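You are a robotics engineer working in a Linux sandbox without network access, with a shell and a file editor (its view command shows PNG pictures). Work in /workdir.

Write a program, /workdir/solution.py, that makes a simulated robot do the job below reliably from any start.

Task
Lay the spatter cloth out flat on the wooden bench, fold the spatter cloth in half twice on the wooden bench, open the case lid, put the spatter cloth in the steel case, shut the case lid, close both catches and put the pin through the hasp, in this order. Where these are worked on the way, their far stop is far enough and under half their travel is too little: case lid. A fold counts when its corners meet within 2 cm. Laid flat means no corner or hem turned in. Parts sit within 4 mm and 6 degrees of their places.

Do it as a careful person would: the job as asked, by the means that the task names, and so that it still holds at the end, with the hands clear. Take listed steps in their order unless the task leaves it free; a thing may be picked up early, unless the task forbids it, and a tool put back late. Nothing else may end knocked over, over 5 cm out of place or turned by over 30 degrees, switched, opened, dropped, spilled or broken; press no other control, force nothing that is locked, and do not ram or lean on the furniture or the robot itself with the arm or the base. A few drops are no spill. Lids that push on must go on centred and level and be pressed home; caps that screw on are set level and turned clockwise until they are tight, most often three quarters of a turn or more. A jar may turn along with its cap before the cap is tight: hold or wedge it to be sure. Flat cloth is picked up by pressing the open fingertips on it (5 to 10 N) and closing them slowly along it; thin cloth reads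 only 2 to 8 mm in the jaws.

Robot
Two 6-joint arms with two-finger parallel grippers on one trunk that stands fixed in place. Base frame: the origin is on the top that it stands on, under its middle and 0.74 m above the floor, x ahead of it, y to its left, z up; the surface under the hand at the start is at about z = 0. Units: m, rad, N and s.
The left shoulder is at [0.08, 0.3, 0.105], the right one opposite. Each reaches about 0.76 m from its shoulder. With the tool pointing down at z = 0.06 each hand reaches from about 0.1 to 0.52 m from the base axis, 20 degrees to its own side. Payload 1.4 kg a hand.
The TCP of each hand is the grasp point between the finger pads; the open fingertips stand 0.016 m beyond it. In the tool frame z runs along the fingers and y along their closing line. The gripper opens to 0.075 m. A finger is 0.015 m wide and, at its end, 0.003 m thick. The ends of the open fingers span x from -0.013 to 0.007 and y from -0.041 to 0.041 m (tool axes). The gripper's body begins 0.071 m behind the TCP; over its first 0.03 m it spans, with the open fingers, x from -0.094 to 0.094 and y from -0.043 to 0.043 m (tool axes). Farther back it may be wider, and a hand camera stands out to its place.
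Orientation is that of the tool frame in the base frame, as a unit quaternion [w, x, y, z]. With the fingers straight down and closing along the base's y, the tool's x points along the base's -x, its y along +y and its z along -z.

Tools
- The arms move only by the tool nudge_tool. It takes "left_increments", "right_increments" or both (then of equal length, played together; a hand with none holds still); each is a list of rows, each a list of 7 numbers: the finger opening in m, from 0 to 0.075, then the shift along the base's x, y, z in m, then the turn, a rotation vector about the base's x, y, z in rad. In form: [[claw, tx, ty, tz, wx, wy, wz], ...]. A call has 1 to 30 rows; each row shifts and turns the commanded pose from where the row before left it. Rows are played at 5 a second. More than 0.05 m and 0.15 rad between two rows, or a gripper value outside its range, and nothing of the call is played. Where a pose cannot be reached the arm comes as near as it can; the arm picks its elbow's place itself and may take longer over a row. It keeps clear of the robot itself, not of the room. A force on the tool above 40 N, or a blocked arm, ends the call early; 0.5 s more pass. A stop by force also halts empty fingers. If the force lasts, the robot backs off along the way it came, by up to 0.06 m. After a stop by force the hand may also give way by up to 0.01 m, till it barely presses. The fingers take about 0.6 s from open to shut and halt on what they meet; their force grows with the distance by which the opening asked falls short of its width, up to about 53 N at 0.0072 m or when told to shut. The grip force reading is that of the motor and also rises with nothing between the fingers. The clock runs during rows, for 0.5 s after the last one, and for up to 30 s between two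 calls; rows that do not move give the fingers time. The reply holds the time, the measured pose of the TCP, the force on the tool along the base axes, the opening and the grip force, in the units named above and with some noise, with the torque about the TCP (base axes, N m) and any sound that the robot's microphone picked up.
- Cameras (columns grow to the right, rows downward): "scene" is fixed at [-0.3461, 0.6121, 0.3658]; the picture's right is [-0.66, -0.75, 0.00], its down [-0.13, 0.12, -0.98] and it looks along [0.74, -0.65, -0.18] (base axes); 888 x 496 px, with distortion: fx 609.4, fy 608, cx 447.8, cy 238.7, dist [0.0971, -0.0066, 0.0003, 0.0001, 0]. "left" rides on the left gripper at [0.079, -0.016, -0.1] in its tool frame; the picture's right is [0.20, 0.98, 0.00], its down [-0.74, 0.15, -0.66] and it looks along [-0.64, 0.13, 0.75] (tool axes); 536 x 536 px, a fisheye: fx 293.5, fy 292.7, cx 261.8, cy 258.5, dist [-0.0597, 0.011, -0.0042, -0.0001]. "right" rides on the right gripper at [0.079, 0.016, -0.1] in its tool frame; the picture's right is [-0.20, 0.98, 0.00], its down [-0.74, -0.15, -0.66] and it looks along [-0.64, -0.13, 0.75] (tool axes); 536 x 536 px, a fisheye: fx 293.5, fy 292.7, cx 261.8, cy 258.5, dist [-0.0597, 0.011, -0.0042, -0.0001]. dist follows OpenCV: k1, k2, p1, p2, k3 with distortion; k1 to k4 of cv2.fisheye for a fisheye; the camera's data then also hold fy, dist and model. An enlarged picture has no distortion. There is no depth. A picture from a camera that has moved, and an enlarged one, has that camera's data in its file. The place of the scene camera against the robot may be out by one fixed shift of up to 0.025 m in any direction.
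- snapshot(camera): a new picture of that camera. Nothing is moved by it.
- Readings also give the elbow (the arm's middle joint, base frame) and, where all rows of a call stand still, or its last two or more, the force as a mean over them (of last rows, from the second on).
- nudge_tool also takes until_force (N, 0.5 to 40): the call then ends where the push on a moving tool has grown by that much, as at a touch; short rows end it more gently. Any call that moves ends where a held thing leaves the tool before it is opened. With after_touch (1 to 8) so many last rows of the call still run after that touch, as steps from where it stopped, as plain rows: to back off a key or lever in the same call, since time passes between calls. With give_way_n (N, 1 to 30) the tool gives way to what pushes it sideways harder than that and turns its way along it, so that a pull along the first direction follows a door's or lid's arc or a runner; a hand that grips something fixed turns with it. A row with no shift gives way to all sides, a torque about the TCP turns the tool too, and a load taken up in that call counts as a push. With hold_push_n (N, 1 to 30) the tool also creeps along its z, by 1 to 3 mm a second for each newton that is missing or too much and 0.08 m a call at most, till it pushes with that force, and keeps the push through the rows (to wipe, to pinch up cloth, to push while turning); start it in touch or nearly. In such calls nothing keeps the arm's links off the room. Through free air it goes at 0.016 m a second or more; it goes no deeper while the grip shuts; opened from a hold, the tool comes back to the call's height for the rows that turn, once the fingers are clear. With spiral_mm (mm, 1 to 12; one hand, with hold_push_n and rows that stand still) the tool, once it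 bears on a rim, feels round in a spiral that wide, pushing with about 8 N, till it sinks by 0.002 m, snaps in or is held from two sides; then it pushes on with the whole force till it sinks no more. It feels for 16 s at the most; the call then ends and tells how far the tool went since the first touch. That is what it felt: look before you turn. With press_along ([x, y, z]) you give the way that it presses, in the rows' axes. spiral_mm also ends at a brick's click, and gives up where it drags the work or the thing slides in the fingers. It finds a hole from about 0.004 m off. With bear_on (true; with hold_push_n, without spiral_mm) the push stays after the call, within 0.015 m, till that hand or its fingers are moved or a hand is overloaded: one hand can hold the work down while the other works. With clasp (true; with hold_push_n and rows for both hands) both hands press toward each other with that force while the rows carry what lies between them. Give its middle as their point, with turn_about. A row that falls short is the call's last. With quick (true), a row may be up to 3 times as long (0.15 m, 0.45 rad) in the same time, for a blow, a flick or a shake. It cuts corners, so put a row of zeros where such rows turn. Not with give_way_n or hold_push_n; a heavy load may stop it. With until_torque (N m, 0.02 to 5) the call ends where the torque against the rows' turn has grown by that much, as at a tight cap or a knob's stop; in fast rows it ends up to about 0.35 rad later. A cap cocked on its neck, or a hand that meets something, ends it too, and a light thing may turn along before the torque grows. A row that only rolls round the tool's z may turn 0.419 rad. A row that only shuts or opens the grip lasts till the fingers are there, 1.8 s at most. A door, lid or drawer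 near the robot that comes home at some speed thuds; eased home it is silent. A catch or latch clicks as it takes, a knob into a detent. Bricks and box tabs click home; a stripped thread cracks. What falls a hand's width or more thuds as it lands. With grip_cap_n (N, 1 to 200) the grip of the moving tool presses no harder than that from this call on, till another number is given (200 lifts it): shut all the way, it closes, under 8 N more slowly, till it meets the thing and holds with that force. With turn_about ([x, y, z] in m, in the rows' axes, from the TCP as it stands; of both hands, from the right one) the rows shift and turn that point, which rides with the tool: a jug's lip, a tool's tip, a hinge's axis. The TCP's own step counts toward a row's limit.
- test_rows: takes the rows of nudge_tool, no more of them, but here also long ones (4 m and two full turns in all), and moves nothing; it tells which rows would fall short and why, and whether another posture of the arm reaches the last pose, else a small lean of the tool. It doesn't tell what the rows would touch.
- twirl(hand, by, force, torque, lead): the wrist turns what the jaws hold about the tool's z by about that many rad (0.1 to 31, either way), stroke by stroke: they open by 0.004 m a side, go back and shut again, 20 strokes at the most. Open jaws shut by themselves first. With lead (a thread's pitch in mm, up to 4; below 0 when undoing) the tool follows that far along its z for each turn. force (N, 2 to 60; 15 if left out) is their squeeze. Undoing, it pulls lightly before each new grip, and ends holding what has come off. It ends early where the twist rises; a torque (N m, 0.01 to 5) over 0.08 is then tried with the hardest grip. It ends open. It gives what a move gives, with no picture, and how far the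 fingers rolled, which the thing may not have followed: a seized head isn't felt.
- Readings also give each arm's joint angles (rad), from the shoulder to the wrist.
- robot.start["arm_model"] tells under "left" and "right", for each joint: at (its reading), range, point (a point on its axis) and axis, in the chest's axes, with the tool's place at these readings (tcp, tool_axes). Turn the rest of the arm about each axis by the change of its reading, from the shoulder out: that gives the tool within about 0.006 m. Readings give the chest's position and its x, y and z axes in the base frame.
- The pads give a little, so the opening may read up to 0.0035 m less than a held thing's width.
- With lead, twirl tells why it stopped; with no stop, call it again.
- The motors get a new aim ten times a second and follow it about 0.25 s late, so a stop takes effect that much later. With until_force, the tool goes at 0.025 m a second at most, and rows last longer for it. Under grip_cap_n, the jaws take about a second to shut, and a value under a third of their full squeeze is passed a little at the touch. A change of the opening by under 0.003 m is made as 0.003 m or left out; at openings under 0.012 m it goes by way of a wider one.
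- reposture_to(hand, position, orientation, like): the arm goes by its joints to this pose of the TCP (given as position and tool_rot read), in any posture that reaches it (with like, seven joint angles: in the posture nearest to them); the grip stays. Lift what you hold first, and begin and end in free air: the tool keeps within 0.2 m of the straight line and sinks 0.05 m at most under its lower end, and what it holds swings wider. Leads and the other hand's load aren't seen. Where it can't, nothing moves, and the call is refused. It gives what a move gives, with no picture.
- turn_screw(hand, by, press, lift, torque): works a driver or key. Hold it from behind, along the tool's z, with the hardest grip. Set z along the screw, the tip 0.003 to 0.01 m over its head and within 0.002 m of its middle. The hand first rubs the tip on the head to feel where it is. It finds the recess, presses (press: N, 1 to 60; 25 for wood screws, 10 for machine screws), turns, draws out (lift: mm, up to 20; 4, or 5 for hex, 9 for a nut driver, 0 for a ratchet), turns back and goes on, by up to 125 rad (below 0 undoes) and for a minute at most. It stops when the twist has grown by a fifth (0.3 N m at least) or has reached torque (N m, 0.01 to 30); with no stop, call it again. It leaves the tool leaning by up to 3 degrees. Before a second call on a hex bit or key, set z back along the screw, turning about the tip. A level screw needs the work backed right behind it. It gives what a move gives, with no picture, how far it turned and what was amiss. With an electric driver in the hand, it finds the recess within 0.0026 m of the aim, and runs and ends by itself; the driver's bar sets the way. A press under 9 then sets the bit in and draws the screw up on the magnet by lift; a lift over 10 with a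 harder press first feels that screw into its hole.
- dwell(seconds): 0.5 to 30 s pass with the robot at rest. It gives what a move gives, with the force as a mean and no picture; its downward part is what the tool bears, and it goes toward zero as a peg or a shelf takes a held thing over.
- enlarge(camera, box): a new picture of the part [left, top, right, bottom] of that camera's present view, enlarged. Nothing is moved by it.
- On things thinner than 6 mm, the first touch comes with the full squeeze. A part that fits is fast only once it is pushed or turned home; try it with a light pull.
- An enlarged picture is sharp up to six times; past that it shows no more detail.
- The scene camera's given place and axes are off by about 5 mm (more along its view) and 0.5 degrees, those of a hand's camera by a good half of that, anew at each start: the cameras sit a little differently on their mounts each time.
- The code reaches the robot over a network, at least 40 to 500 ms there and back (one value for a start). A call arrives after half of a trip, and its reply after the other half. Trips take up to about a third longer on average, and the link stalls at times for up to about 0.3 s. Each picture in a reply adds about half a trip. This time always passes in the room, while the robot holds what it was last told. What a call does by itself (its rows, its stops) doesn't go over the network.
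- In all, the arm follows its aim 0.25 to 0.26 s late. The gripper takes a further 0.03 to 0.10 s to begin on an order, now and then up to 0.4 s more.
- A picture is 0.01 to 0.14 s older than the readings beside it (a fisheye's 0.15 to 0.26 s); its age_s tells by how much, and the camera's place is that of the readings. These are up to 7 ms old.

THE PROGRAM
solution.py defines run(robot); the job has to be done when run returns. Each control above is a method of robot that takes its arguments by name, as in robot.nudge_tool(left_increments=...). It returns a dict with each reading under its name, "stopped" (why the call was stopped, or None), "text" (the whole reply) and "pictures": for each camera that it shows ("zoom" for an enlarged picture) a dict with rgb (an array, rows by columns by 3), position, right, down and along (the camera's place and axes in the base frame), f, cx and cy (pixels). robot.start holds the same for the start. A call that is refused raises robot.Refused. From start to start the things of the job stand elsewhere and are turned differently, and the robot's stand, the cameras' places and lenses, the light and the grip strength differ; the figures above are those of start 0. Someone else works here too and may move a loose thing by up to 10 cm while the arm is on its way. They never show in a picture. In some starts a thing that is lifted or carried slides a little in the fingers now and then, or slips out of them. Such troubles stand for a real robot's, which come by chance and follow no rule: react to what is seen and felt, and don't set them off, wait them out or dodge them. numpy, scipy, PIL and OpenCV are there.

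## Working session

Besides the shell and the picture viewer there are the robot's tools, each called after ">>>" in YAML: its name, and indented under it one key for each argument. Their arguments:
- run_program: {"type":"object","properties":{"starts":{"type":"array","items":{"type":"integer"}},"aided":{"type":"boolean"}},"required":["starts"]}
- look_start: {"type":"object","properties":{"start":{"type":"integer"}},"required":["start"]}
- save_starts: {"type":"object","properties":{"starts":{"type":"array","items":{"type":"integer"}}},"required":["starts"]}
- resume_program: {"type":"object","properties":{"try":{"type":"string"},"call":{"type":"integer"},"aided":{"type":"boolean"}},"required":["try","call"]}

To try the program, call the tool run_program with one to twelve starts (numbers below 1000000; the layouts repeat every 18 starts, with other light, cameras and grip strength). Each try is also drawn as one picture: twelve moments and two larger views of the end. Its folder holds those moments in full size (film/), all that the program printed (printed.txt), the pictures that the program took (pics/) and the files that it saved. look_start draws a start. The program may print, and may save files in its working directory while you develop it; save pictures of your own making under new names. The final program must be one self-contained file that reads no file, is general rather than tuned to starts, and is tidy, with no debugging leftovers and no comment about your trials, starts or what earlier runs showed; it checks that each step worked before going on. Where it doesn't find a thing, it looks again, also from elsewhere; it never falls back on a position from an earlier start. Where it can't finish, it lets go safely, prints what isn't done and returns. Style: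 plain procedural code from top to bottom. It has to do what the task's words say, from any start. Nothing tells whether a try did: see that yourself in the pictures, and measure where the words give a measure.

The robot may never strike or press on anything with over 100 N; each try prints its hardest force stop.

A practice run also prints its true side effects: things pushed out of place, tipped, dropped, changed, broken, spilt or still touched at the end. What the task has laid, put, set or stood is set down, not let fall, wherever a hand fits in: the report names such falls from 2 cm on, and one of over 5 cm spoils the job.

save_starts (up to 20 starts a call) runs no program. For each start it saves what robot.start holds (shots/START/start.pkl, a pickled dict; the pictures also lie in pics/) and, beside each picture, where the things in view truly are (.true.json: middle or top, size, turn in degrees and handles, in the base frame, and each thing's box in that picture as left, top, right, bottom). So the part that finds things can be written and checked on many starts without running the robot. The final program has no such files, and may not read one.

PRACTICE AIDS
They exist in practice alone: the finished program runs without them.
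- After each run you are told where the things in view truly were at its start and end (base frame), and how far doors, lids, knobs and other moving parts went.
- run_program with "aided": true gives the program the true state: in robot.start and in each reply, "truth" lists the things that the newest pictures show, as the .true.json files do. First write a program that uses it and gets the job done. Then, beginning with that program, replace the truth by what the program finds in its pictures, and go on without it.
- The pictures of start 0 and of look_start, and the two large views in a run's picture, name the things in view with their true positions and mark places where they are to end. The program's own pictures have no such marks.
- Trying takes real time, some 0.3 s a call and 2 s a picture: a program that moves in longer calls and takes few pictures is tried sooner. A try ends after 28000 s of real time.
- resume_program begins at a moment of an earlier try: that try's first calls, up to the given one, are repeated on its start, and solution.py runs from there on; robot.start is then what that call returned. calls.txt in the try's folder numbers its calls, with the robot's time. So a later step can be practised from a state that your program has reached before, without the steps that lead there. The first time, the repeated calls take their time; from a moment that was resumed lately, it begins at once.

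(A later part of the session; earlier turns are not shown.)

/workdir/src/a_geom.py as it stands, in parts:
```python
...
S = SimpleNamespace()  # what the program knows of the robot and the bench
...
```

>>> run_program:
  starts: [0,1,2,3,4,7,8,9,10,12,13,17]
  aided: true

```text
start 0: the program ran to its end; ended at 624 s after 326 calls; force stops 0; side effects: none; picture: runs/020_start0/film.png
truly, at the start (base frame, m): spatter cloth middle [0.361, -0.178, 0.016], its own corners [[0.397, -0.097, 0.001], [0.461, -0.24, 0.001], [0.394, -0.152, 0.048], [0.254, -0.112, 0.001]], 30% lying open; wooden bench top [0.295, 0.2, 0.0], turned 90.0 degrees; case lid middle [0.37, 0.088, 0.054], turned to -0.0 degrees (shut 0.0, open 102.0); steel case top [0.37, 0.095, 0.004], turned 0.0 degrees; locking pin middle [0.114, 0.11, 0.008], turned 70.0 degrees; bracket rib middle [0.435, 0.34, 0.041], turned -90.0 degrees; clamp nut middle [0.345, 0.332, 0.022], turned -90.0 degrees; clamp strap middle [0.375, 0.39, 0.025], turned -90.0 degrees; clamp nut middle [0.27, 0.332, 0.022], turned -90.0 degrees; clamp strap middle [0.375, 0.446, 0.025], turned -90.0 degrees; box leaflet middle [0.589, -0.31, 0.133], turned -90.0 degrees; heel pin middle [0.26, 0.39, 0.025], turned -90.0 degrees; stop pin middle [0.2, 0.334, 0.035], turned -90.0 degrees; heel pin middle [0.26, 0.446, 0.025], turned -90.0 degrees; tee weld sample middle [0.295, -0.465, 0.022], turned -90.0 degrees; steel case middle [0.356, 0.083, 0.025], turned 0.0 degrees
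truly, at the end (base frame, m): spatter cloth middle [0.32, -0.242, 0.004], its own corners [[0.196, -0.087, 0.001], [0.457, -0.093, 0.001], [0.446, -0.399, 0.001], [0.201, -0.389, 0.001]], 85% lying open; case lid middle [0.37, 0.088, 0.054], turned to -0.0 degrees (shut 0.0, open 102.0); locking pin middle [0.114, 0.11, 0.008], turned 70.0 degrees; butt weld sample middle [0.21, -0.439, 0.018], turned -90.0 degrees; tee weld sample middle [0.295, -0.465, 0.022], turned -90.0 degrees; stop pin middle [0.2, 0.334, 0.035], turned -90.0 degrees; clamp nut middle [0.27, 0.332, 0.022], turned -90.0 degrees; lap weld sample middle [0.21, -0.502, 0.018], turned -90.0 degrees; heel pin middle [0.26, 0.39, 0.025], turned -90.0 degrees; stop pin middle [0.2, 0.39, 0.035], turned -90.0 degrees; clamp nut middle [0.345, 0.332, 0.022], turned -90.0 degrees; corner weld sample middle [0.295, -0.545, 0.022], turned -90.0 degrees; heel pin middle [0.26, 0.446, 0.025], turned -90.0 degrees; stop pin middle [0.2, 0.446, 0.035], turned -90.0 degrees; clamp strap middle [0.375, 0.39, 0.025], turned -90.0 degrees; bracket rib middle [0.435, 0.34, 0.041], turned -90.0 degrees
truly, parts that move: case lid turns from 0 (shut) to 102 (open) degrees: -0 at the start, -0 to -0 on the way, -0 at the end; near case catch turns from 0 (shut) to 50 (open) degrees: 50 at the start, 50 to 50 on the way, 50 at the end; far case catch turns from 0 (shut) to 50 (open) degrees: 50 at the start, 50 to 50 on the way, 50 at the end
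 1144, in lay_flat
    views, mask = survey(in_room(far - CLOTH / 2, LANE))
                  ~~~~~~^^^^^^^^^^^^^^^^^^^^^^^^^^^^^^^^
  File "solution.py", line 1567, in survey
    if S.reply['clock']>620: raise Failed('time')
                             ^^^^^^^^^^^^^^^^^^^^
<run_path>.Failed: time

start 1: the program ran to its end; ended at 622 s after 306 calls; force stops 0; side effects: none; picture: runs/020_start1/film.png
truly, at the start (base frame, m): spatter cloth middle [0.239, -0.253, 0.018], its own corners [[0.292, -0.187, 0.001], [0.304, -0.342, 0.001], [0.251, -0.241, 0.054], [0.171, -0.159, 0.001]], 29% lying open; wooden bench top [0.245, 0.2, 0.0], turned 90.0 degrees; case lid middle [0.32, 0.088, 0.054], turned to -0.0 degrees (shut 0.0, open 102.0); steel case top [0.32, 0.095, 0.004], turned 0.0 degrees; locking pin middle [0.138, 0.087, 0.008], turned -28.0 degrees; bracket rib middle [0.385, 0.34, 0.041], turned -90.0 degrees; box leaflet middle [0.539, -0.31, 0.133], turned -90.0 degrees; clamp nut middle [0.295, 0.332, 0.022], turned -90.0 degrees; clamp strap middle [0.325, 0.39, 0.025], turned -90.0 degrees; clamp strap middle [0.325, 0.446, 0.025], turned -90.0 degrees; clamp nut middle [0.22, 0.332, 0.022], turned -90.0 degrees; heel pin middle [0.21, 0.39, 0.025], turned -90.0 degrees; steel case middle [0.306, 0.083, 0.025], turned 0.0 degrees; tee weld sample middle [0.245, -0.465, 0.022], turned -90.0 degrees; heel pin middle [0.21, 0.446, 0.025], turned -90.0 degrees; far case catch middle [0.39, -0.053, 0.03], turned to 50.0 degrees (shut 0.0, open 50.0)
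truly, at the end (base frame, m): spatter cloth middle [0.282, -0.232, 0.004], its own corners [[0.137, -0.098, 0.001], [0.411, -0.079, 0.001], [0.417, -0.385, 0.001], [0.162, -0.375, 0.001]], 85% lying open; wooden bench top [0.245, 0.2, 0.0], turned 90.0 degrees; case lid middle [0.32, 0.088, 0.054], turned to -0.0 degrees (shut 0.0, open 102.0); locking pin middle [0.138, 0.087, 0.008], turned -28.0 degrees; butt weld sample middle [0.16, -0.439, 0.018], turned -90.0 degrees; tee weld sample middle [0.245, -0.465, 0.022], turned -90.0 degrees; lap weld sample middle [0.16, -0.502, 0.018], turned -90.0 degrees; clamp nut middle [0.295, 0.332, 0.022], turned -90.0 degrees; clamp nut middle [0.22, 0.332, 0.022], turned -90.0 degrees; corner weld sample middle [0.245, -0.545, 0.022], turned -90.0 degrees; stop pin middle [0.15, 0.334, 0.035], turned -90.0 degrees; clamp strap middle [0.325, 0.39, 0.025], turned -90.0 degrees; bracket rib middle [0.385, 0.34, 0.041], turned -90.0 degrees; pipe weld sample middle [0.16, -0.568, 0.022], turned -90.0 degrees; clamp strap middle [0.325, 0.446, 0.025], turned -90.0 degrees; steel case middle [0.306, 0.083, 0.025], turned 0.0 degrees
truly, parts that move: case lid turns from 0 (shut) to 102 (open) degrees: -0 at the start, -0 to -0 on the way, -0 at the end; far case catch turns from 0 (shut) to 50 (open) degrees: 50 at the start, 50 to 50 on the way, 50 at the end; near case catch turns from 0 (shut) to 50 (open) degrees: 50 at the start, 50 to 50 on the way, 50 at the end
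 1144, in lay_flat
    views, mask = survey(in_room(far - CLOTH / 2, LANE))
                  ~~~~~~^^^^^^^^^^^^^^^^^^^^^^^^^^^^^^^^
  File "solution.py", line 1567, in survey
    if S.reply['clock']>620: raise Failed('time')
                             ^^^^^^^^^^^^^^^^^^^^
<run_path>.Failed: time

start 2: the program ran to its end; ended at 685 s after 377 calls; force stops 0; side effects: none; picture: runs/020_start2/film.png
truly, at the start (base frame, m): spatter cloth middle [0.256, -0.228, 0.018], its own corners [[0.28, -0.148, 0.001], [0.352, -0.274, 0.001], [0.302, -0.223, 0.034], [0.147, -0.174, 0.001]], 28% lying open; wooden bench top [0.245, 0.2, 0.0], turned 90.0 degrees; case lid middle [0.32, 0.088, 0.054], turned to -0.0 degrees (shut 0.0, open 102.0); steel case top [0.32, 0.095, 0.004], turned 0.0 degrees; locking pin middle [0.157, -0.052, 0.008], turned -169.0 degrees; bracket rib middle [0.385, 0.34, 0.041], turned -90.0 degrees; box leaflet middle [0.539, -0.31, 0.133], turned -90.0 degrees; clamp nut middle [0.295, 0.332, 0.022], turned -90.0 degrees; clamp strap middle [0.325, 0.39, 0.025], turned -90.0 degrees; clamp strap middle [0.325, 0.446, 0.025], turned -90.0 degrees; clamp nut middle [0.22, 0.332, 0.022], turned -90.0 degrees; heel pin middle [0.21, 0.39, 0.025], turned -90.0 degrees; steel case middle [0.306, 0.083, 0.025], turned 0.0 degrees; tee weld sample middle [0.245, -0.465, 0.022], turned -90.0 degrees; heel pin middle [0.21, 0.446, 0.025], turned -90.0 degrees; far case catch middle [0.39, -0.053, 0.03], turned to 50.0 degrees (shut 0.0, open 50.0)
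truly, at the end (base frame, m): spatter cloth middle [0.276, -0.239, 0.002], its own corners [[0.43, -0.348, 0.001], [0.165, -0.369, 0.001], [0.119, -0.099, 0.004], [0.412, -0.075, 0.001]], 96% lying open; wooden bench top [0.245, 0.2, 0.0], turned 90.0 degrees; case lid middle [0.32, 0.088, 0.054], turned to -0.0 degrees (shut 0.0, open 102.0); locking pin middle [0.156, -0.053, 0.008], turned -169.0 degrees; butt weld sample middle [0.16, -0.439, 0.018], turned -90.0 degrees; lap weld sample middle [0.16, -0.502, 0.018], turned -90.0 degrees; tee weld sample middle [0.245, -0.465, 0.022], turned -90.0 degrees; clamp nut middle [0.295, 0.332, 0.022], turned -90.0 degrees; clamp nut middle [0.22, 0.332, 0.022], turned -90.0 degrees; heel pin middle [0.21, 0.39, 0.025], turned -90.0 degrees; stop pin middle [0.15, 0.334, 0.035], turned -90.0 degrees; clamp strap middle [0.325, 0.39, 0.025], turned -90.0 degrees; stop pin middle [0.15, 0.39, 0.035], turned -90.0 degrees; bracket rib middle [0.385, 0.34, 0.041], turned -90.0 degrees; heel pin middle [0.21, 0.446, 0.025], turned -90.0 degrees; pipe weld sample middle [0.16, -0.568, 0.022], turned -90.0 degrees
truly, parts that move: case lid turns from 0 (shut) to 102 (open) degrees: -0 at the start, -0 to -0 on the way, -0 at the end; far case catch turns from 0 (shut) to 50 (open) degrees: 50 at the start, 50 to 50 on the way, 50 at the end; near case catch turns from 0 (shut) to 50 (open) degrees: 50 at the start, 50 to 50 on the way, 50 at the end
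 1144, in lay_flat
    views, mask = survey(in_room(far - CLOTH / 2, LANE))
                  ~~~~~~^^^^^^^^^^^^^^^^^^^^^^^^^^^^^^^^
  File "solution.py", line 1567, in survey
    if S.reply['clock']>620: raise Failed('time')
                             ^^^^^^^^^^^^^^^^^^^^
<run_path>.Failed: time

start 3: the program ran to its end; ended at 630 s after 304 calls; force stops 0; side effects: none; picture: runs/020_start3/film.png
truly, at the start (base frame, m): spatter cloth middle [0.31, -0.273, 0.018], its own corners [[0.346, -0.193, 0.001], [0.409, -0.331, 0.001], [0.328, -0.26, 0.047], [0.194, -0.226, 0.001]], 29% lying open; wooden bench top [0.295, 0.15, 0.0], turned 90.0 degrees; case lid middle [0.37, 0.038, 0.054], turned to -0.0 degrees (shut 0.0, open 102.0); steel case top [0.37, 0.045, 0.004], turned 0.0 degrees; locking pin middle [0.133, 0.003, 0.008], turned -171.0 degrees; bracket rib middle [0.435, 0.29, 0.041], turned -90.0 degrees; clamp strap middle [0.375, 0.34, 0.025], turned -90.0 degrees; clamp nut middle [0.345, 0.282, 0.022], turned -90.0 degrees; clamp strap middle [0.375, 0.396, 0.025], turned -90.0 degrees; clamp nut middle [0.27, 0.282, 0.022], turned -90.0 degrees; heel pin middle [0.26, 0.34, 0.025], turned -90.0 degrees; heel pin middle [0.26, 0.396, 0.025], turned -90.0 degrees; box leaflet middle [0.589, -0.36, 0.133], turned -90.0 degrees; stop pin middle [0.2, 0.284, 0.035], turned -90.0 degrees; stop pin middle [0.2, 0.34, 0.035], turned -90.0 degrees; far case catch middle [0.44, -0.103, 0.03], turned to 50.0 degrees (shut 0.0, open 50.0)
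truly, at the end (base frame, m): spatter cloth middle [0.253, -0.266, 0.009], its own corners [[0.148, -0.178, 0.013], [0.316, -0.133, 0.001], [0.438, -0.29, 0.001], [0.194, -0.449, 0.001]], 63% lying open; wooden bench top [0.295, 0.15, 0.0], turned 90.0 degrees; case lid middle [0.37, 0.038, 0.054], turned to -0.0 degrees (shut 0.0, open 102.0); steel case top [0.37, 0.045, 0.004], turned 0.0 degrees; locking pin middle [0.133, 0.003, 0.008], turned -171.0 degrees; heel pin middle [0.26, 0.34, 0.025], turned -90.0 degrees; stop pin middle [0.2, 0.34, 0.035], turned -90.0 degrees; stop pin middle [0.2, 0.284, 0.035], turned -90.0 degrees; clamp nut middle [0.27, 0.282, 0.022], turned -90.0 degrees; heel pin middle [0.26, 0.396, 0.025], turned -90.0 degrees; stop pin middle [0.2, 0.396, 0.035], turned -90.0 degrees; clamp nut middle [0.345, 0.282, 0.022], turned -90.0 degrees; clamp strap middle [0.375, 0.34, 0.025], turned -90.0 degrees; clamp strap middle [0.375, 0.396, 0.025], turned -90.0 degrees; bracket rib middle [0.435, 0.29, 0.041], turned -90.0 degrees; near case catch middle [0.3, -0.103, 0.03], turned to 50.0 degrees (shut 0.0, open 50.0)
truly, parts that move: case lid turns from 0 (shut) to 102 (open) degrees: -0 at the start, -0 to -0 on the way, -0 at the end; far case catch turns from 0 (shut) to 50 (open) degrees: 50 at the start, 50 to 50 on the way, 50 at the end; near case catch turns from 0 (shut) to 50 (open) degrees: 50 at the start, 50 to 50 on the way, 50 at the end
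 1144, in lay_flat
    views, mask = survey(in_room(far - CLOTH / 2, LANE))
                  ~~~~~~^^^^^^^^^^^^^^^^^^^^^^^^^^^^^^^^
  File "solution.py", line 1567, in survey
    if S.reply['clock']>620: raise Failed('time')
                             ^^^^^^^^^^^^^^^^^^^^
<run_path>.Failed: time

start 4: the program ran to its end; ended at 653 s after 355 calls; force stops 0; side effects: none; picture: runs/020_start4/film.png
truly, at the start (base frame, m): spatter cloth middle [0.399, -0.202, 0.018], its own corners [[0.433, -0.127, 0.005], [0.494, -0.268, 0.001], [0.456, -0.222, 0.032], [0.278, -0.161, 0.001]], 29% lying open; wooden bench top [0.345, 0.2, 0.0], turned 90.0 degrees; case lid middle [0.42, 0.088, 0.054], turned to -0.0 degrees (shut 0.0, open 102.0); locking pin middle [0.189, 0.137, 0.008], turned 63.0 degrees; clamp nut middle [0.395, 0.332, 0.022], turned -90.0 degrees; bracket rib middle [0.485, 0.34, 0.041], turned -90.0 degrees; clamp nut middle [0.32, 0.332, 0.022], turned -90.0 degrees; clamp strap middle [0.425, 0.39, 0.025], turned -90.0 degrees; heel pin middle [0.31, 0.39, 0.025], turned -90.0 degrees; stop pin middle [0.25, 0.334, 0.035], turned -90.0 degrees; clamp strap middle [0.425, 0.446, 0.025], turned -90.0 degrees; stop pin middle [0.25, 0.39, 0.035], turned -90.0 degrees; heel pin middle [0.31, 0.446, 0.025], turned -90.0 degrees; tee weld sample middle [0.345, -0.465, 0.022], turned -90.0 degrees; butt weld sample middle [0.26, -0.439, 0.018], turned -90.0 degrees; stop pin middle [0.25, 0.446, 0.035], turned -90.0 degrees
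truly, at the end (base frame, m): spatter cloth middle [0.316, -0.232, 0.003], its own corners [[0.193, -0.393, 0.001], [0.189, -0.085, 0.001], [0.447, -0.07, 0.001], [0.43, -0.371, 0.001]], 86% lying open; wooden bench top [0.345, 0.2, 0.0], turned 90.0 degrees; case lid middle [0.42, 0.088, 0.054], turned to -0.0 degrees (shut 0.0, open 102.0); locking pin middle [0.189, 0.137, 0.008], turned 63.0 degrees; butt weld sample middle [0.26, -0.439, 0.018], turned -90.0 degrees; tee weld sample middle [0.345, -0.465, 0.022], turned -90.0 degrees; stop pin middle [0.25, 0.334, 0.035], turned -90.0 degrees; lap weld sample middle [0.26, -0.502, 0.018], turned -90.0 degrees; clamp nut middle [0.32, 0.332, 0.022], turned -90.0 degrees; corner weld sample middle [0.345, -0.545, 0.022], turned -90.0 degrees; clamp nut middle [0.395, 0.332, 0.022], turned -90.0 degrees; pipe weld sample middle [0.26, -0.568, 0.022], turned -90.0 degrees; bracket rib middle [0.485, 0.34, 0.041], turned -90.0 degrees; near case catch middle [0.35, -0.053, 0.03], turned to 50.0 degrees (shut 0.0, open 50.0); steel case middle [0.406, 0.083, 0.025], turned 0.0 degrees; box leaflet middle [0.639, -0.31, 0.133], turned -90.0 degrees
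truly, parts that move: case lid turns from 0 (shut) to 102 (open) degrees: -0 at the start, -0 to -0 on the way, -0 at the end; near case catch turns from 0 (shut) to 50 (open) degrees: 50 at the start, 50 to 50 on the way, 50 at the end; far case catch turns from 0 (shut) to 50 (open) degrees: 50 at the start, 50 to 50 on the way, 50 at the end
 1144, in lay_flat
    views, mask = survey(in_room(far - CLOTH / 2, LANE))
                  ~~~~~~^^^^^^^^^^^^^^^^^^^^^^^^^^^^^^^^
  File "solution.py", line 1567, in survey
    if S.reply['clock']>620: raise Failed('time')
                             ^^^^^^^^^^^^^^^^^^^^
<run_path>.Failed: time

start 7: the program ran to its end; ended at 623 s after 334 calls; force stops 0; side effects: none; picture: runs/020_start7/film.png
truly, at the start (base frame, m): spatter cloth middle [0.381, -0.283, 0.021], its own corners [[0.446, -0.232, 0.002], [0.417, -0.383, 0.001], [0.398, -0.347, 0.066], [0.313, -0.163, 0.004]], 28% lying open; wooden bench top [0.345, 0.15, 0.0], turned 90.0 degrees; case lid middle [0.42, 0.038, 0.054], turned to -0.0 degrees (shut 0.0, open 102.0); steel case top [0.42, 0.045, 0.004], turned 0.0 degrees; locking pin middle [0.248, 0.154, 0.008], turned 152.0 degrees; clamp nut middle [0.395, 0.282, 0.022], turned -90.0 degrees; clamp strap middle [0.425, 0.34, 0.025], turned -90.0 degrees; bracket rib middle [0.485, 0.29, 0.041], turned -90.0 degrees; clamp nut middle [0.32, 0.282, 0.022], turned -90.0 degrees; heel pin middle [0.31, 0.34, 0.025], turned -90.0 degrees; clamp strap middle [0.425, 0.396, 0.025], turned -90.0 degrees; heel pin middle [0.31, 0.396, 0.025], turned -90.0 degrees; stop pin middle [0.25, 0.284, 0.035], turned -90.0 degrees; stop pin middle [0.25, 0.34, 0.035], turned -90.0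 degrees; stop pin middle [0.25, 0.396, 0.035], turned -90.0 degrees; near case catch middle [0.35, -0.103, 0.03], turned to 50.0 degrees (shut 0.0, open 50.0)
truly, at the end (base frame, m): spatter cloth middle [0.293, -0.299, 0.003], its own corners [[0.141, -0.149, 0.001], [0.445, -0.159, 0.001], [0.417, -0.465, 0.001], [0.187, -0.441, 0.001]], 90% lying open; case lid middle [0.42, 0.038, 0.054], turned to -0.0 degrees (shut 0.0, open 102.0); locking pin middle [0.248, 0.154, 0.008], turned 152.0 degrees; butt weld sample middle [0.26, -0.489, 0.018], turned -90.0 degrees; stop pin middle [0.25, 0.34, 0.035], turned -90.0 degrees; lap weld sample middle [0.26, -0.552, 0.018], turned -90.0 degrees; stop pin middle [0.25, 0.284, 0.035], turned -90.0 degrees; stop pin middle [0.25, 0.396, 0.035], turned -90.0 degrees; heel pin middle [0.31, 0.34, 0.025], turned -90.0 degrees; clamp nut middle [0.32, 0.282, 0.022], turned -90.0 degrees; tee weld sample middle [0.345, -0.515, 0.022], turned -90.0 degrees; heel pin middle [0.31, 0.396, 0.025], turned -90.0 degrees; pipe weld sample middle [0.26, -0.618, 0.022], turned -90.0 degrees; clamp nut middle [0.395, 0.282, 0.022], turned -90.0 degrees; clamp strap middle [0.425, 0.34, 0.025], turned -90.0 degrees; corner weld sample middle [0.345, -0.595, 0.022], turned -90.0 degrees
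truly, parts that move: case lid turns from 0 (shut) to 102 (open) degrees: -0 at the start, -0 to -0 on the way, -0 at the end; near case catch turns from 0 (shut) to 50 (open) degrees: 50 at the start, 50 to 50 on the way, 50 at the end; far case catch turns from 0 (shut) to 50 (open) degrees: 50 at the start, 50 to 50 on the way, 50 at the end
 1144, in lay_flat
    views, mask = survey(in_room(far - CLOTH / 2, LANE))
                  ~~~~~~^^^^^^^^^^^^^^^^^^^^^^^^^^^^^^^^
  File "solution.py", line 1567, in survey
    if S.reply['clock']>620: raise Failed('time')
                             ^^^^^^^^^^^^^^^^^^^^
<run_path>.Failed: time

start 8: the program ran to its end; ended at 642 s after 375 calls; force stops 0; side effects: none; picture: runs/020_start8/film.png
truly, at the start (base frame, m): spatter cloth middle [0.272, -0.174, 0.015], its own corners [[0.309, -0.096, 0.001], [0.373, -0.231, 0.002], [0.261, -0.129, 0.036], [0.171, -0.112, 0.001]], 30% lying open; wooden bench top [0.245, 0.25, 0.0], turned 90.0 degrees; case lid middle [0.32, 0.138, 0.054], turned to -0.0 degrees (shut 0.0, open 102.0); steel case top [0.32, 0.145, 0.004], turned 0.0 degrees; locking pin middle [0.156, 0.009, 0.008], turned -34.0 degrees; bracket rib middle [0.385, 0.39, 0.041], turned -90.0 degrees; box leaflet middle [0.539, -0.26, 0.133], turned -90.0 degrees; clamp nut middle [0.295, 0.382, 0.022], turned -90.0 degrees; clamp strap middle [0.325, 0.44, 0.025], turned -90.0 degrees; steel case middle [0.306, 0.133, 0.025], turned 0.0 degrees; clamp nut middle [0.22, 0.382, 0.022], turned -90.0 degrees; tee weld sample middle [0.245, -0.415, 0.022], turned -90.0 degrees; clamp strap middle [0.325, 0.496, 0.025], turned -90.0 degrees; heel pin middle [0.21, 0.44, 0.025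], turned -90.0 degrees; corner weld sample middle [0.245, -0.495, 0.022], turned -90.0 degrees; stop pin middle [0.15, 0.384, 0.035], turned -90.0 degrees
truly, at the end (base frame, m): spatter cloth middle [0.27, -0.201, 0.002], its own corners [[0.131, -0.046, 0.013], [0.428, -0.055, 0.002], [0.412, -0.363, 0.001], [0.115, -0.339, 0.001]], 99% lying open; wooden bench top [0.245, 0.25, 0.0], turned 90.0 degrees; case lid middle [0.32, 0.138, 0.054], turned to -0.0 degrees (shut 0.0, open 102.0); locking pin middle [0.156, 0.009, 0.008], turned -34.0 degrees; butt weld sample middle [0.16, -0.389, 0.018], turned -90.0 degrees; tee weld sample middle [0.245, -0.415, 0.022], turned -90.0 degrees; lap weld sample middle [0.16, -0.452, 0.018], turned -90.0 degrees; clamp nut middle [0.295, 0.382, 0.022], turned -90.0 degrees; clamp nut middle [0.22, 0.382, 0.022], turned -90.0 degrees; stop pin middle [0.15, 0.384, 0.035], turned -90.0 degrees; bracket rib middle [0.385, 0.39, 0.041], turned -90.0 degrees; heel pin middle [0.21, 0.44, 0.025], turned -90.0 degrees; pipe weld sample middle [0.16, -0.518, 0.022], turned -90.0 degrees; clamp strap middle [0.325, 0.44, 0.025], turned -90.0 degrees; corner weld sample middle [0.245, -0.495, 0.022], turned -90.0 degrees; stop pin middle [0.15, 0.44, 0.035], turned -90.0 degrees
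truly, parts that move: case lid turns from 0 (shut) to 102 (open) degrees: -0 at the start, -0 to -0 on the way, -0 at the end; near case catch turns from 0 (shut) to 50 (open) degrees: 50 at the start, 50 to 50 on the way, 50 at the end; far case catch turns from 0 (shut) to 50 (open) degrees: 50 at the start, 50 to 50 on the way, 50 at the end
 1144, in lay_flat
    views, mask = survey(in_room(far - CLOTH / 2, LANE))
                  ~~~~~~^^^^^^^^^^^^^^^^^^^^^^^^^^^^^^^^
  File "solution.py", line 1567, in survey
    if S.reply['clock']>620: raise Failed('time')
                             ^^^^^^^^^^^^^^^^^^^^
<run_path>.Failed: time

start 9: the program ran to its end; ended at 633 s after 323 calls; force stops 0; side effects: none; picture: runs/020_start9/film.png
truly, at the start (base frame, m): spatter cloth middle [0.333, -0.223, 0.017], its own corners [[0.349, -0.159, 0.001], [0.426, -0.289, 0.001], [0.328, -0.169, 0.022], [0.223, -0.171, 0.001]], 27% lying open; wooden bench top [0.295, 0.2, 0.0], turned 90.0 degrees; case lid middle [0.37, 0.088, 0.054], turned to -0.0 degrees (shut 0.0, open 102.0); steel case top [0.37, 0.095, 0.004], turned 0.0 degrees; locking pin middle [0.316, -0.084, 0.008], turned -116.0 degrees; bracket rib middle [0.435, 0.34, 0.041], turned -90.0 degrees; clamp nut middle [0.345, 0.332, 0.022], turned -90.0 degrees; clamp strap middle [0.375, 0.39, 0.025], turned -90.0 degrees; clamp nut middle [0.27, 0.332, 0.022], turned -90.0 degrees; clamp strap middle [0.375, 0.446, 0.025], turned -90.0 degrees; heel pin middle [0.26, 0.39, 0.025], turned -90.0 degrees; box leaflet middle [0.589, -0.31, 0.133], turned -90.0 degrees; stop pin middle [0.2, 0.334, 0.035], turned -90.0 degrees; heel pin middle [0.26, 0.446, 0.025], turned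 -90.0 degrees; tee weld sample middle [0.295, -0.465, 0.022], turned -90.0 degrees; stop pin middle [0.2, 0.39, 0.035], turned -90.0 degrees
truly, at the end (base frame, m): spatter cloth middle [0.249, -0.258, 0.006], its own corners [[0.158, -0.099, 0.001], [0.428, -0.171, 0.002], [0.315, -0.412, 0.001], [0.149, -0.381, 0.001]], 73% lying open; case lid middle [0.37, 0.088, 0.054], turned to -0.0 degrees (shut 0.0, open 102.0); locking pin middle [0.316, -0.084, 0.008], turned -116.0 degrees; butt weld sample middle [0.21, -0.439, 0.018], turned -90.0 degrees; lap weld sample middle [0.21, -0.502, 0.018], turned -90.0 degrees; stop pin middle [0.2, 0.334, 0.035], turned -90.0 degrees; tee weld sample middle [0.295, -0.465, 0.022], turned -90.0 degrees; clamp nut middle [0.27, 0.332, 0.022], turned -90.0 degrees; stop pin middle [0.2, 0.39, 0.035], turned -90.0 degrees; heel pin middle [0.26, 0.39, 0.025], turned -90.0 degrees; clamp nut middle [0.345, 0.332, 0.022], turned -90.0 degrees; stop pin middle [0.2, 0.446, 0.035], turned -90.0 degrees; heel pin middle [0.26, 0.446, 0.025], turned -90.0 degrees; clamp strap middle [0.375, 0.39, 0.025], turned -90.0 degrees; corner weld sample middle [0.295, -0.545, 0.022], turned -90.0 degrees; bracket rib middle [0.435, 0.34, 0.041], turned -90.0 degrees
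truly, parts that move: case lid turns from 0 (shut) to 102 (open) degrees: -0 at the start, -0 to -0 on the way, -0 at the end; near case catch turns from 0 (shut) to 50 (open) degrees: 50 at the start, 50 to 50 on the way, 50 at the end; far case catch turns from 0 (shut) to 50 (open) degrees: 50 at the start, 50 to 50 on the way, 50 at the end
 1144, in lay_flat
    views, mask = survey(in_room(far - CLOTH / 2, LANE))
                  ~~~~~~^^^^^^^^^^^^^^^^^^^^^^^^^^^^^^^^
  File "solution.py", line 1567, in survey
    if S.reply['clock']>620: raise Failed('time')
                             ^^^^^^^^^^^^^^^^^^^^
<run_path>.Failed: time

start 10: the program ran to its end; ended at 625 s after 340 calls; force stops 0; side effects: none; picture: runs/020_start10/film.png
truly, at the start (base frame, m): spatter cloth middle [0.332, -0.211, 0.019], its own corners [[0.383, -0.148, 0.001], [0.397, -0.301, 0.001], [0.374, -0.216, 0.053], [0.266, -0.121, 0.001]], 27% lying open; wooden bench top [0.345, 0.2, 0.0], turned 90.0 degrees; case lid middle [0.42, 0.088, 0.054], turned to -0.0 degrees (shut 0.0, open 102.0); steel case top [0.42, 0.095, 0.004], turned 0.0 degrees; clamp nut middle [0.395, 0.332, 0.022], turned -90.0 degrees; bracket rib middle [0.485, 0.34, 0.041], turned -90.0 degrees; clamp nut middle [0.32, 0.332, 0.022], turned -90.0 degrees; clamp strap middle [0.425, 0.39, 0.025], turned -90.0 degrees; heel pin middle [0.31, 0.39, 0.025], turned -90.0 degrees; stop pin middle [0.25, 0.334, 0.035], turned -90.0 degrees; clamp strap middle [0.425, 0.446, 0.025], turned -90.0 degrees; stop pin middle [0.25, 0.39, 0.035], turned -90.0 degrees; heel pin middle [0.31, 0.446, 0.025], turned -90.0 degrees; tee weld sample middle [0.345, -0.465, 0.022], turned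 -90.0 degrees; butt weld sample middle [0.26, -0.439, 0.018], turned -90.0 degrees; stop pin middle [0.25, 0.446, 0.035], turned -90.0 degrees
truly, at the end (base frame, m): spatter cloth middle [0.303, -0.24, 0.004], its own corners [[0.176, -0.088, 0.001], [0.438, -0.09, 0.001], [0.436, -0.397, 0.001], [0.177, -0.381, 0.001]], 87% lying open; wooden bench top [0.345, 0.2, 0.0], turned 90.0 degrees; case lid middle [0.42, 0.088, 0.054], turned to -0.0 degrees (shut 0.0, open 102.0); locking pin middle [0.121, 0.057, 0.008], turned 117.0 degrees; butt weld sample middle [0.26, -0.439, 0.018], turned -90.0 degrees; lap weld sample middle [0.26, -0.502, 0.018], turned -90.0 degrees; stop pin middle [0.25, 0.334, 0.035], turned -90.0 degrees; tee weld sample middle [0.345, -0.465, 0.022], turned -90.0 degrees; clamp nut middle [0.32, 0.332, 0.022], turned -90.0 degrees; pipe weld sample middle [0.26, -0.568, 0.022], turned -90.0 degrees; clamp nut middle [0.395, 0.332, 0.022], turned -90.0 degrees; corner weld sample middle [0.345, -0.545, 0.022], turned -90.0 degrees; bracket rib middle [0.485, 0.34, 0.041], turned -90.0 degrees; steel case middle [0.406, 0.083, 0.025], turned 0.0 degrees; near case catch middle [0.35, -0.053, 0.03], turned to 50.0 degrees (shut 0.0, open 50.0); box leaflet middle [0.639, -0.31, 0.133], turned -90.0 degrees
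truly, parts that move: case lid turns from 0 (shut) to 102 (open) degrees: -0 at the start, -0 to -0 on the way, -0 at the end; near case catch turns from 0 (shut) to 50 (open) degrees: 50 at the start, 50 to 50 on the way, 50 at the end; far case catch turns from 0 (shut) to 50 (open) degrees: 50 at the start, 50 to 50 on the way, 50 at the end
 1144, in lay_flat
    views, mask = survey(in_room(far - CLOTH / 2, LANE))
                  ~~~~~~^^^^^^^^^^^^^^^^^^^^^^^^^^^^^^^^
  File "solution.py", line 1567, in survey
    if S.reply['clock']>620: raise Failed('time')
                             ^^^^^^^^^^^^^^^^^^^^
<run_path>.Failed: time

start 12: the program ran to its end; ended at 643 s after 292 calls; force stops 0; side effects: none; picture: runs/020_start12/film.png
truly, at the start (base frame, m): spatter cloth middle [0.366, -0.316, 0.015], its own corners [[0.4, -0.227, 0.001], [0.465, -0.373, 0.002], [0.353, -0.283, 0.035], [0.268, -0.251, 0.001]], 31% lying open; wooden bench top [0.345, 0.15, 0.0], turned 90.0 degrees; case lid middle [0.42, 0.038, 0.054], turned to -0.0 degrees (shut 0.0, open 102.0); steel case top [0.42, 0.045, 0.004], turned 0.0 degrees; locking pin middle [0.244, 0.079, 0.008], turned 52.0 degrees; clamp nut middle [0.395, 0.282, 0.022], turned -90.0 degrees; clamp strap middle [0.425, 0.34, 0.025], turned -90.0 degrees; bracket rib middle [0.485, 0.29, 0.041], turned -90.0 degrees; clamp nut middle [0.32, 0.282, 0.022], turned -90.0 degrees; heel pin middle [0.31, 0.34, 0.025], turned -90.0 degrees; clamp strap middle [0.425, 0.396, 0.025], turned -90.0 degrees; heel pin middle [0.31, 0.396, 0.025], turned -90.0 degrees; stop pin middle [0.25, 0.284, 0.035], turned -90.0 degrees; stop pin middle [0.25, 0.34, 0.035], turned -90.0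 degrees; stop pin middle [0.25, 0.396, 0.035], turned -90.0 degrees; near case catch middle [0.35, -0.103, 0.03], turned to 50.0 degrees (shut 0.0, open 50.0)
truly, at the end (base frame, m): spatter cloth middle [0.285, -0.295, 0.002], its own corners [[0.16, -0.143, 0.001], [0.444, -0.155, 0.001], [0.419, -0.461, 0.001], [0.14, -0.425, 0.001]], 95% lying open; case lid middle [0.42, 0.038, 0.054], turned to -0.0 degrees (shut 0.0, open 102.0); locking pin middle [0.244, 0.079, 0.008], turned 52.0 degrees; butt weld sample middle [0.26, -0.489, 0.018], turned -90.0 degrees; stop pin middle [0.25, 0.34, 0.035], turned -90.0 degrees; stop pin middle [0.25, 0.284, 0.035], turned -90.0 degrees; heel pin middle [0.31, 0.34, 0.025], turned -90.0 degrees; clamp nut middle [0.32, 0.282, 0.022], turned -90.0 degrees; lap weld sample middle [0.26, -0.552, 0.018], turned -90.0 degrees; heel pin middle [0.31, 0.396, 0.025], turned -90.0 degrees; tee weld sample middle [0.345, -0.515, 0.022], turned -90.0 degrees; clamp nut middle [0.395, 0.282, 0.022], turned -90.0 degrees; pipe weld sample middle [0.26, -0.618, 0.022], turned -90.0 degrees; clamp strap middle [0.425, 0.34, 0.025], turned -90.0 degrees; clamp strap middle [0.425, 0.396, 0.025], turned -90.0 degrees; corner weld sample middle [0.345, -0.595, 0.022], turned -90.0 degrees
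truly, parts that move: case lid turns from 0 (shut) to 102 (open) degrees: -0 at the start, -0 to -0 on the way, -0 at the end; near case catch turns from 0 (shut) to 50 (open) degrees: 50 at the start, 50 to 50 on the way, 50 at the end; far case catch turns from 0 (shut) to 50 (open) degrees: 50 at the start, 50 to 50 on the way, 50 at the end
 1144, in lay_flat
    views, mask = survey(in_room(far - CLOTH / 2, LANE))
                  ~~~~~~^^^^^^^^^^^^^^^^^^^^^^^^^^^^^^^^
  File "solution.py", line 1567, in survey
    if S.reply['clock']>620: raise Failed('time')
                             ^^^^^^^^^^^^^^^^^^^^
<run_path>.Failed: time

start 13: the program ran to its end; ended at 409 s after 211 calls; force stops 0; side effects: none; picture: runs/020_start13/film.png
truly, at the start (base frame, m): spatter cloth middle [0.361, -0.21, 0.019], its own corners [[0.395, -0.155, 0.001], [0.424, -0.295, 0.001], [0.381, -0.17, 0.022], [0.274, -0.135, 0.001]], 24% lying open; wooden bench top [0.295, 0.25, 0.0], turned 90.0 degrees; case lid middle [0.37, 0.138, 0.054], turned to -0.0 degrees (shut 0.0, open 102.0); steel case top [0.37, 0.145, 0.004], turned 0.0 degrees; locking pin middle [0.31, -0.034, 0.008], turned -85.0 degrees; bracket rib middle [0.435, 0.39, 0.041], turned -90.0 degrees; clamp nut middle [0.345, 0.382, 0.022], turned -90.0 degrees; clamp strap middle [0.375, 0.44, 0.025], turned -90.0 degrees; clamp nut middle [0.27, 0.382, 0.022], turned -90.0 degrees; tee weld sample middle [0.295, -0.415, 0.022], turned -90.0 degrees; steel case middle [0.356, 0.133, 0.025], turned 0.0 degrees; box leaflet middle [0.589, -0.26, 0.133], turned -90.0 degrees; heel pin middle [0.26, 0.44, 0.025], turned -90.0 degrees; clamp strap middle [0.375, 0.496, 0.025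], turned -90.0 degrees; butt weld sample middle [0.21, -0.389, 0.018], turned -90.0 degrees; stop pin middle [0.2, 0.384, 0.035], turned -90.0 degrees
truly, at the end (base frame, m): spatter cloth middle [0.322, -0.177, 0.006], its own corners [[0.204, -0.084, 0.001], [0.434, -0.012, 0.001], [0.462, -0.312, 0.001], [0.197, -0.326, 0.001]], 78% lying open; wooden bench top [0.295, 0.25, 0.0], turned 90.0 degrees; case lid middle [0.37, 0.138, 0.054], turned to -0.0 degrees (shut 0.0, open 102.0); butt weld sample middle [0.21, -0.389, 0.018], turned -90.0 degrees; lap weld sample middle [0.21, -0.452, 0.018], turned -90.0 degrees; tee weld sample middle [0.295, -0.415, 0.022], turned -90.0 degrees; stop pin middle [0.2, 0.384, 0.035], turned -90.0 degrees; clamp nut middle [0.27, 0.382, 0.022], turned -90.0 degrees; clamp nut middle [0.345, 0.382, 0.022], turned -90.0 degrees; stop pin middle [0.2, 0.44, 0.035], turned -90.0 degrees; heel pin middle [0.26, 0.44, 0.025], turned -90.0 degrees; pipe weld sample middle [0.21, -0.518, 0.022], turned -90.0 degrees; corner weld sample middle [0.295, -0.495, 0.022], turned -90.0 degrees; clamp strap middle [0.375, 0.44, 0.025], turned -90.0 degrees; stop pin middle [0.2, 0.496, 0.035], turned -90.0 degrees; heel pin middle [0.26, 0.496, 0.025], turned -90.0 degrees
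truly, parts that move: case lid turns from 0 (shut) to 102 (open) degrees: -0 at the start, -0 to -0 on the way, -0 at the end; near case catch turns from 0 (shut) to 50 (open) degrees: 50 at the start, 50 to 50 on the way, 50 at the end; far case catch turns from 0 (shut) to 50 (open) degrees: 50 at the start, 50 to 50 on the way, 50 at the end
^^^^^^^^^^^
  File "solution.py", line 958, in set_on
    hover(hand, stroke.start + ahead, R, 0)
    ~~~~~^^^^^^^^^^^^^^^^^^^^^^^^^^^^^^^^^^
  File "solution.py", line 646, in hover
    raise Failed(f"the {hand} arm was kept from its place")
<run_path>.Failed: the right arm was kept from its place

start 17: the program ran to its end; ended at 628 s after 319 calls; force stops 0; side effects: none; picture: runs/020_start17/film.png
truly, at the start (base frame, m): spatter cloth middle [0.3, -0.147, 0.019], its own corners [[0.337, -0.094, 0.001], [0.374, -0.229, 0.001], [0.361, -0.15, 0.062], [0.203, -0.057, 0.001]], 27% lying open; wooden bench top [0.245, 0.3, 0.0], turned 90.0 degrees; case lid middle [0.32, 0.188, 0.054], turned to -0.0 degrees (shut 0.0, open 102.0); steel case top [0.32, 0.195, 0.004], turned 0.0 degrees; locking pin middle [0.078, 0.104, 0.008], turned -110.0 degrees; bracket rib middle [0.385, 0.44, 0.041], turned -90.0 degrees; box leaflet middle [0.539, -0.21, 0.133], turned -90.0 degrees; steel case middle [0.306, 0.183, 0.025], turned 0.0 degrees; clamp nut middle [0.295, 0.432, 0.022], turned -90.0 degrees; tee weld sample middle [0.245, -0.365, 0.022], turned -90.0 degrees; clamp strap middle [0.325, 0.49, 0.025], turned -90.0 degrees; corner weld sample middle [0.245, -0.445, 0.022], turned -90.0 degrees; clamp nut middle [0.22, 0.432, 0.022], turned -90.0 degrees; far case catch middle [0.39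, 0.047, 0.03], turned to 50.0 degrees (shut 0.0, open 50.0); butt weld sample middle [0.16, -0.339, 0.018], turned -90.0 degrees; clamp strap middle [0.325, 0.546, 0.025], turned -90.0 degrees
truly, at the end (base frame, m): spatter cloth middle [0.236, -0.145, 0.007], its own corners [[0.419, -0.093, 0.002], [0.238, -0.305, 0.001], [0.249, -0.227, 0.019], [0.157, 0.021, 0.001]], 63% lying open; case lid middle [0.32, 0.188, 0.054], turned to -0.0 degrees (shut 0.0, open 102.0); locking pin middle [0.078, 0.104, 0.008], turned -110.0 degrees; butt weld sample middle [0.16, -0.339, 0.018], turned -90.0 degrees; tee weld sample middle [0.245, -0.365, 0.022], turned -90.0 degrees; lap weld sample middle [0.16, -0.402, 0.018], turned -90.0 degrees; clamp nut middle [0.295, 0.432, 0.022], turned -90.0 degrees; clamp nut middle [0.22, 0.432, 0.022], turned -90.0 degrees; steel case middle [0.306, 0.183, 0.025], turned 0.0 degrees; stop pin middle [0.15, 0.434, 0.035], turned -90.0 degrees; pipe weld sample middle [0.16, -0.468, 0.022], turned -90.0 degrees; corner weld sample middle [0.245, -0.445, 0.022], turned -90.0 degrees; bracket rib middle [0.385, 0.44, 0.041], turned -90.0 degrees; heel pin middle [0.21, 0.49, 0.025], turned -90.0 degrees; clamp strap middle [0.325, 0.49, 0.025], turned -90.0 degrees; stop pin middle [0.15, 0.49, 0.035], turned -90.0 degrees
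truly, parts that move: case lid turns from 0 (shut) to 102 (open) degrees: -0 at the start, -0 to -0 on the way, -0 at the end; far case catch turns from 0 (shut) to 50 (open) degrees: 50 at the start, 50 to 50 on the way, 50 at the end; near case catch turns from 0 (shut) to 50 (open) degrees: 50 at the start, 50 to 50 on the way, 50 at the end
 1144, in lay_flat
    views, mask = survey(in_room(far - CLOTH / 2, LANE))
                  ~~~~~~^^^^^^^^^^^^^^^^^^^^^^^^^^^^^^^^
  File "solution.py", line 1567, in survey
    if S.reply['clock']>620: raise Failed('time')
                             ^^^^^^^^^^^^^^^^^^^^
<run_path>.Failed: time
```

```bash
cd /workdir; cat > dev/sum.py <<'E'
import sys,re
run=int(sys.argv[1])
for s in sys.argv[2:]:
    out=[]
    for l in open(f'/workdir/runs/{run:03d}_start{s}/log.txt'):
        m=re.match(r'\[(\d+) t=(\d+) w=\d+\] (\S.*)',l)
        if not m: continue
        w=m[3].split()
        if w[0]=='STATE': out.append(f"\n  {m[1]}/{m[2]}s {w[1]} {w[2]}"+(' '+w[-1] if w[1]!='flat' else ''))
        elif w[0]=='flat?' and float(w[1])>.93: out.append('F?'+w[1][:4]+re.sub(r'(\.\d)\d+',r'\1',w[2])+re.sub(r'0\.(\d{1,3})\d*',r'\1',w[3]))
        elif w[0]=='ends': out.append(f"{w[1][:4]} {w[2]} {w[5]}")
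        elif w[0]=='turn': out.append('TURN'+w[1][:3])
        elif w[0]=='drag': out.append('DRAG'+''.join(w[i][0]+('!' if float(w[i+1])>3 else '') for i in range(1,len(w),4)))
        elif w[0]=='take_hem': out.append('TAKE'+('!' if float(w[1])>4 else ''))
        elif w[0]=='pinched': out.append(str(round(float(w[2])*1e4)))
    print('start',s,re.sub(r'\n  (?![^\n]*(F\?|fold|strip|push))',' |',' '.join(out)))
E
python3 dev/sum.py 20 0 1 2 3 4 7 8 9 10 12 13 17 | sed 's/ flat / /g; s/[0-9]*\/[0-9]*s //g'
```

```text
start 0  |0.3 0.07 c3:5 c3:77 TURN1.7  |0.41 0.15 c0:5 c3:6 DRAGlr  |0.59 0.28 c0:4 c3:6 TAKE 24 24 
  0.97 F?0.97[2.6,0.7,0.7][0] 0.31 c0:14 c3:13 DRAGlr  |0.88 0.30 c0:3 c3:7 TAKE 22 24 
  0.97 F?0.99[1.7,0.7,0.4,4.0][0] 0.31 c0:16 c3:15 DRAGlr  |0.87 0.30 c0:4 c3:4 DRAGlr 
  0.91 F?0.93[2.1,0.7,0.9,0.7][285,305,253,301] 0.30 c0:4 c3:7 TAKE 29 29 
  0.97 F?0.99[1.7,0.6,0.3,4.3][0] 0.31 c0:14 c3:12 DRAGlr
start 1  |0.29 0.09 c3:2 c3:97 TURN2.3  |0.32 0.20 c0:63 c3:6 DRAGlr  |0.37 0.18 c0:51 c3:5 DRAGlr  |0.39 0.21 c0:72 c3:5 TAKE 41 22  |0.67 0.29 c0:62 c3:4 DRAGlr  |0.83 0.29 c0:4 c3:4 DRAGlr  |0.84 0.30 c0:4 c3:8 TAKE 27 16 
  0.94 F?0.94[3.6,2.5,0.6,0.8,2.4][0] 0.29 c0:3 c3:20 DRAGlr  |0.84 0.30 c0:1 c3:4 DRAGlr
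start 2  |0.28 0.09 c3:3 c3:95 TURN1.8  |0.28 0.20 c0:20 c3:4 DRAGlr  |0.36 0.21 c0:20 c3:6 DRAGlr  |0.36 0.23 c0:52 c3:6 TAKE 29 23  |0.55 0.32 c1:4 c3:12 DRAGlr  |0.58 0.34 c1:4 c3:6 TAKE 19 21  |0.45 0.27 c1:50 c3:14 TURN2.3  |0.43 0.23 c2:2 c1:30 DRAGlr  |0.37 0.22 c2:2 c1:5 DRAGlr  |0.47 0.26 c2:3 c1:10 DRAGlr  |0.5 0.27 c2:3 c1:8 TAKE 21 15
start 3  |0.29 0.09 c3:2 c3:95 TURN1.9  |0.32 0.21 c0:29 c3:6 DRAGlr  |0.4 0.26 c0:36 c3:6 DRAGlr  |0.42 0.29 c0:73 c3:6 TAKE 38 24  |0.52 0.31 c0:51 c3:22 DRAGlr  |0.61 0.28 c0:11 c3:2 DRAGlr  |0.61 0.29 c0:6 c3:8 DRAGlr  |0.62 0.28 c0:16 c3:8 TAKE!  |0.62 0.28 c0:12 c3:8 TAKE!  |0.62 0.28 c0:13 c3:6 DRAGlr  |0.63 0.28 c0:11 c3:8 TAKE!  |0.63 0.28 c0:13 c3:7 TAKE!
start 4  |0.29 0.07 c3:3 c3:77 TURN1.9  |0.4 0 c0:4 c0:4 DRAGl!r! DRAGl DRAGr  |0.56 0 c0:5 c0:5 DRAGl!r! DRAGl DRAGr  |0.54 0.30 c1:6 c0:7 DRAGr  |0.5 0.29 c1:6 c0:5 TAKE 27 29 
  0.94 F?0.96[0.6,0.5,3.4][0] 0.30 c1:4 c0:7 DRAGlr  |0.85 0.30 c1:1 c0:2 TAKE 23 27 
  0.98 F?0.98[1.4,1.8,0.5,4.2][0] 0.30 c1:8 c0:5 DRAGlr  |0.86 0.30 c1:4 c0:3 TAKE 23 23 
  0.94 F?0.97[4.0,1.0,0.6,4.8][0] 0.30 c1:10 c0:4 DRAGlr
start 7  |0.28 0.20 c3:2 c2:66 TURN2.3  |0.35 0.23 c0:1 c3:4 DRAGlr  |0.55 0.28 c0:1 c3:6 TAKE 27 23 
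  0.97 F?1.00[0.9,0.5,5.0][0] 0.30 c0:3 c3:29 DRAGlr  |0.84 0.30 c0:1 c3:25 DRAGlr 
  0.91 F?0.93[0.7,0.8,0.9][0] 0.29 c0:2 c3:26 DRAGlr 
  0.94 F?0.97[1.1,0.5,1.2][0] 0.29 c0:1 c3:22 TAKE 27 20 
  0.95 F?0.97[0.9,0.6,1.9][0] 0.28 c0:6 c3:34 DRAGlr  |0.81 0.30 c0:6 c3:23 DRAGlr  |0.88 0.29 c0:4 c3:12 DRAGlr
start 8  |0.3 0.09 c3:3 c3:93 TURN1.9  |0.34 0.19 c0:2 c3:3 DRAGlr  |0.41 0.26 c0:5 c3:4 DRAGlr  |0.45 0.28 c0:1 c3:2 TAKE 23 23 
  0.97 F?0.99[0.7,0.5,4.0][0] 0.30 c0:6 c3:4 DRAGlr  |0.82 0.30 c0:2 c3:7 TAKE 23 23 
  0.96 F?0.99[0.7,0.5,2.1][0] 0.30 c0:3 c3:8 DRAGlr  |0.82 0.30 c0:1 c3:7 TAKE 23 23 
  0.96 F?0.98[2.9,0.5,0.8][0] 0.31 c0:13 c3:10 DRAGlr  |0.81 0.30 c0:0 c3:7 TAKE 20 20
start 9  |0.27 0.07 c3:5 c3:73 TURN1.9  |0.32 0.17 c0:4 c3:4 DRAGlr  |0.46 0.26 c0:5 c3:4 DRAGlr  |0.51 0.28 c0:6 c3:5 TAKE 22 0  |0.54 0.29 c0:3 c3:4 TAKE 22 25  |0.79 0.27 c0:5 c3:3 DRAGlr  |0.64 0.29 c0:6 c3:4 TAKE 22 32  |0.72 0.28 c0:4 c3:7 DRAGlr  |0.62 0.29 c0:4 c3:6 TAKE 22 43
start 10  |0.27 0.09 c3:1 c3:95 TURN2.3  |0.33 0.17 c0:5 c3:6 DRAGlr  |0.45 0.25 c0:2 c3:5 DRAGlr  |0.54 0.28 c0:5 c3:6 TAKE 27 21 
  0.97 F?1.00[1.8,0.5,0.8,5.4][0] 0.30 c0:1 c3:7 DRAGlr  |0.85 0.30 c0:3 c3:7 TAKE 27 18 
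  0.96 F?0.98[2.7,0.6,1.1,2.7][0] 0.30 c0:11 c3:8 DRAGlr  |0.83 0.30 c0:1 c3:7 TAKE 27 20 
  0.98 F?0.97[2.1,0.7,0.6,4.2][0] 0.30 c0:10 c3:14 DRAGlr  |0.83 0.30 c0:3 c3:5 DRAGlr
start 12  |0.31 0.09 c3:2 c3:95 TURN2.0  |0.34 0.19 c0:69 c3:4 DRAGlr  |0.45 0.21 c0:4 c3:3 DRAGlr  |0.52 0.27 c0:1 c3:4 TAKE 25 24 
  0.91 F?0.93[2.9,0.5,2.1,1.2][0] 0.27 c0:14 c3:8 DRAGlr  |0.81 0.29 c0:2 c3:6 TAKE 24 21 
  0.94 F?0.96[2.2,0.7,0.4,3.0][0] 0.28 c0:9 c3:10 DRAGlr  |0.81 0.30 c0:2 c3:8 TAKE 28 21
start 13  |0.24 0.07 c3:0 c3:74 TURN2.1  |0.3 0.19 c0:2 c3:4 DRAGlr  |0.43 0.26 c0:6 c3:4 DRAGlr  |0.49 0.27 c0:4 c3:4 TAKE 23 23  |0.86 0.26 c0:5 c3:2 DRAGlr  |0.75 0.25 c0:4 c3:4 DRAGlr  |0.78 0.25 c0:5 c3:5 DRAGlr
start 17  |0.27 0.21 c3:3 c1:65 TURN2.0  |0.32 0 c3:3 c3:3 DRAGl!r! DRAGl DRAGr  |0.34 0.07 c3:1 c3:79 DRAGl!r! DRAGl DRAGr  |0.36 0.25 c3:0 c2:124 TAKE 21 22  |0.63 0.29 c3:2 c1:64 DRAGlr  |0.64 0.29 c3:5 c1:59 DRAGr  |0.65 0.30 c3:1 c1:63 TAKE 22 24  |0.64 0.34 c3:11 c1:4 DRAGlr  |0.63 0.30 c3:4 c1:125 DRAGlr
```

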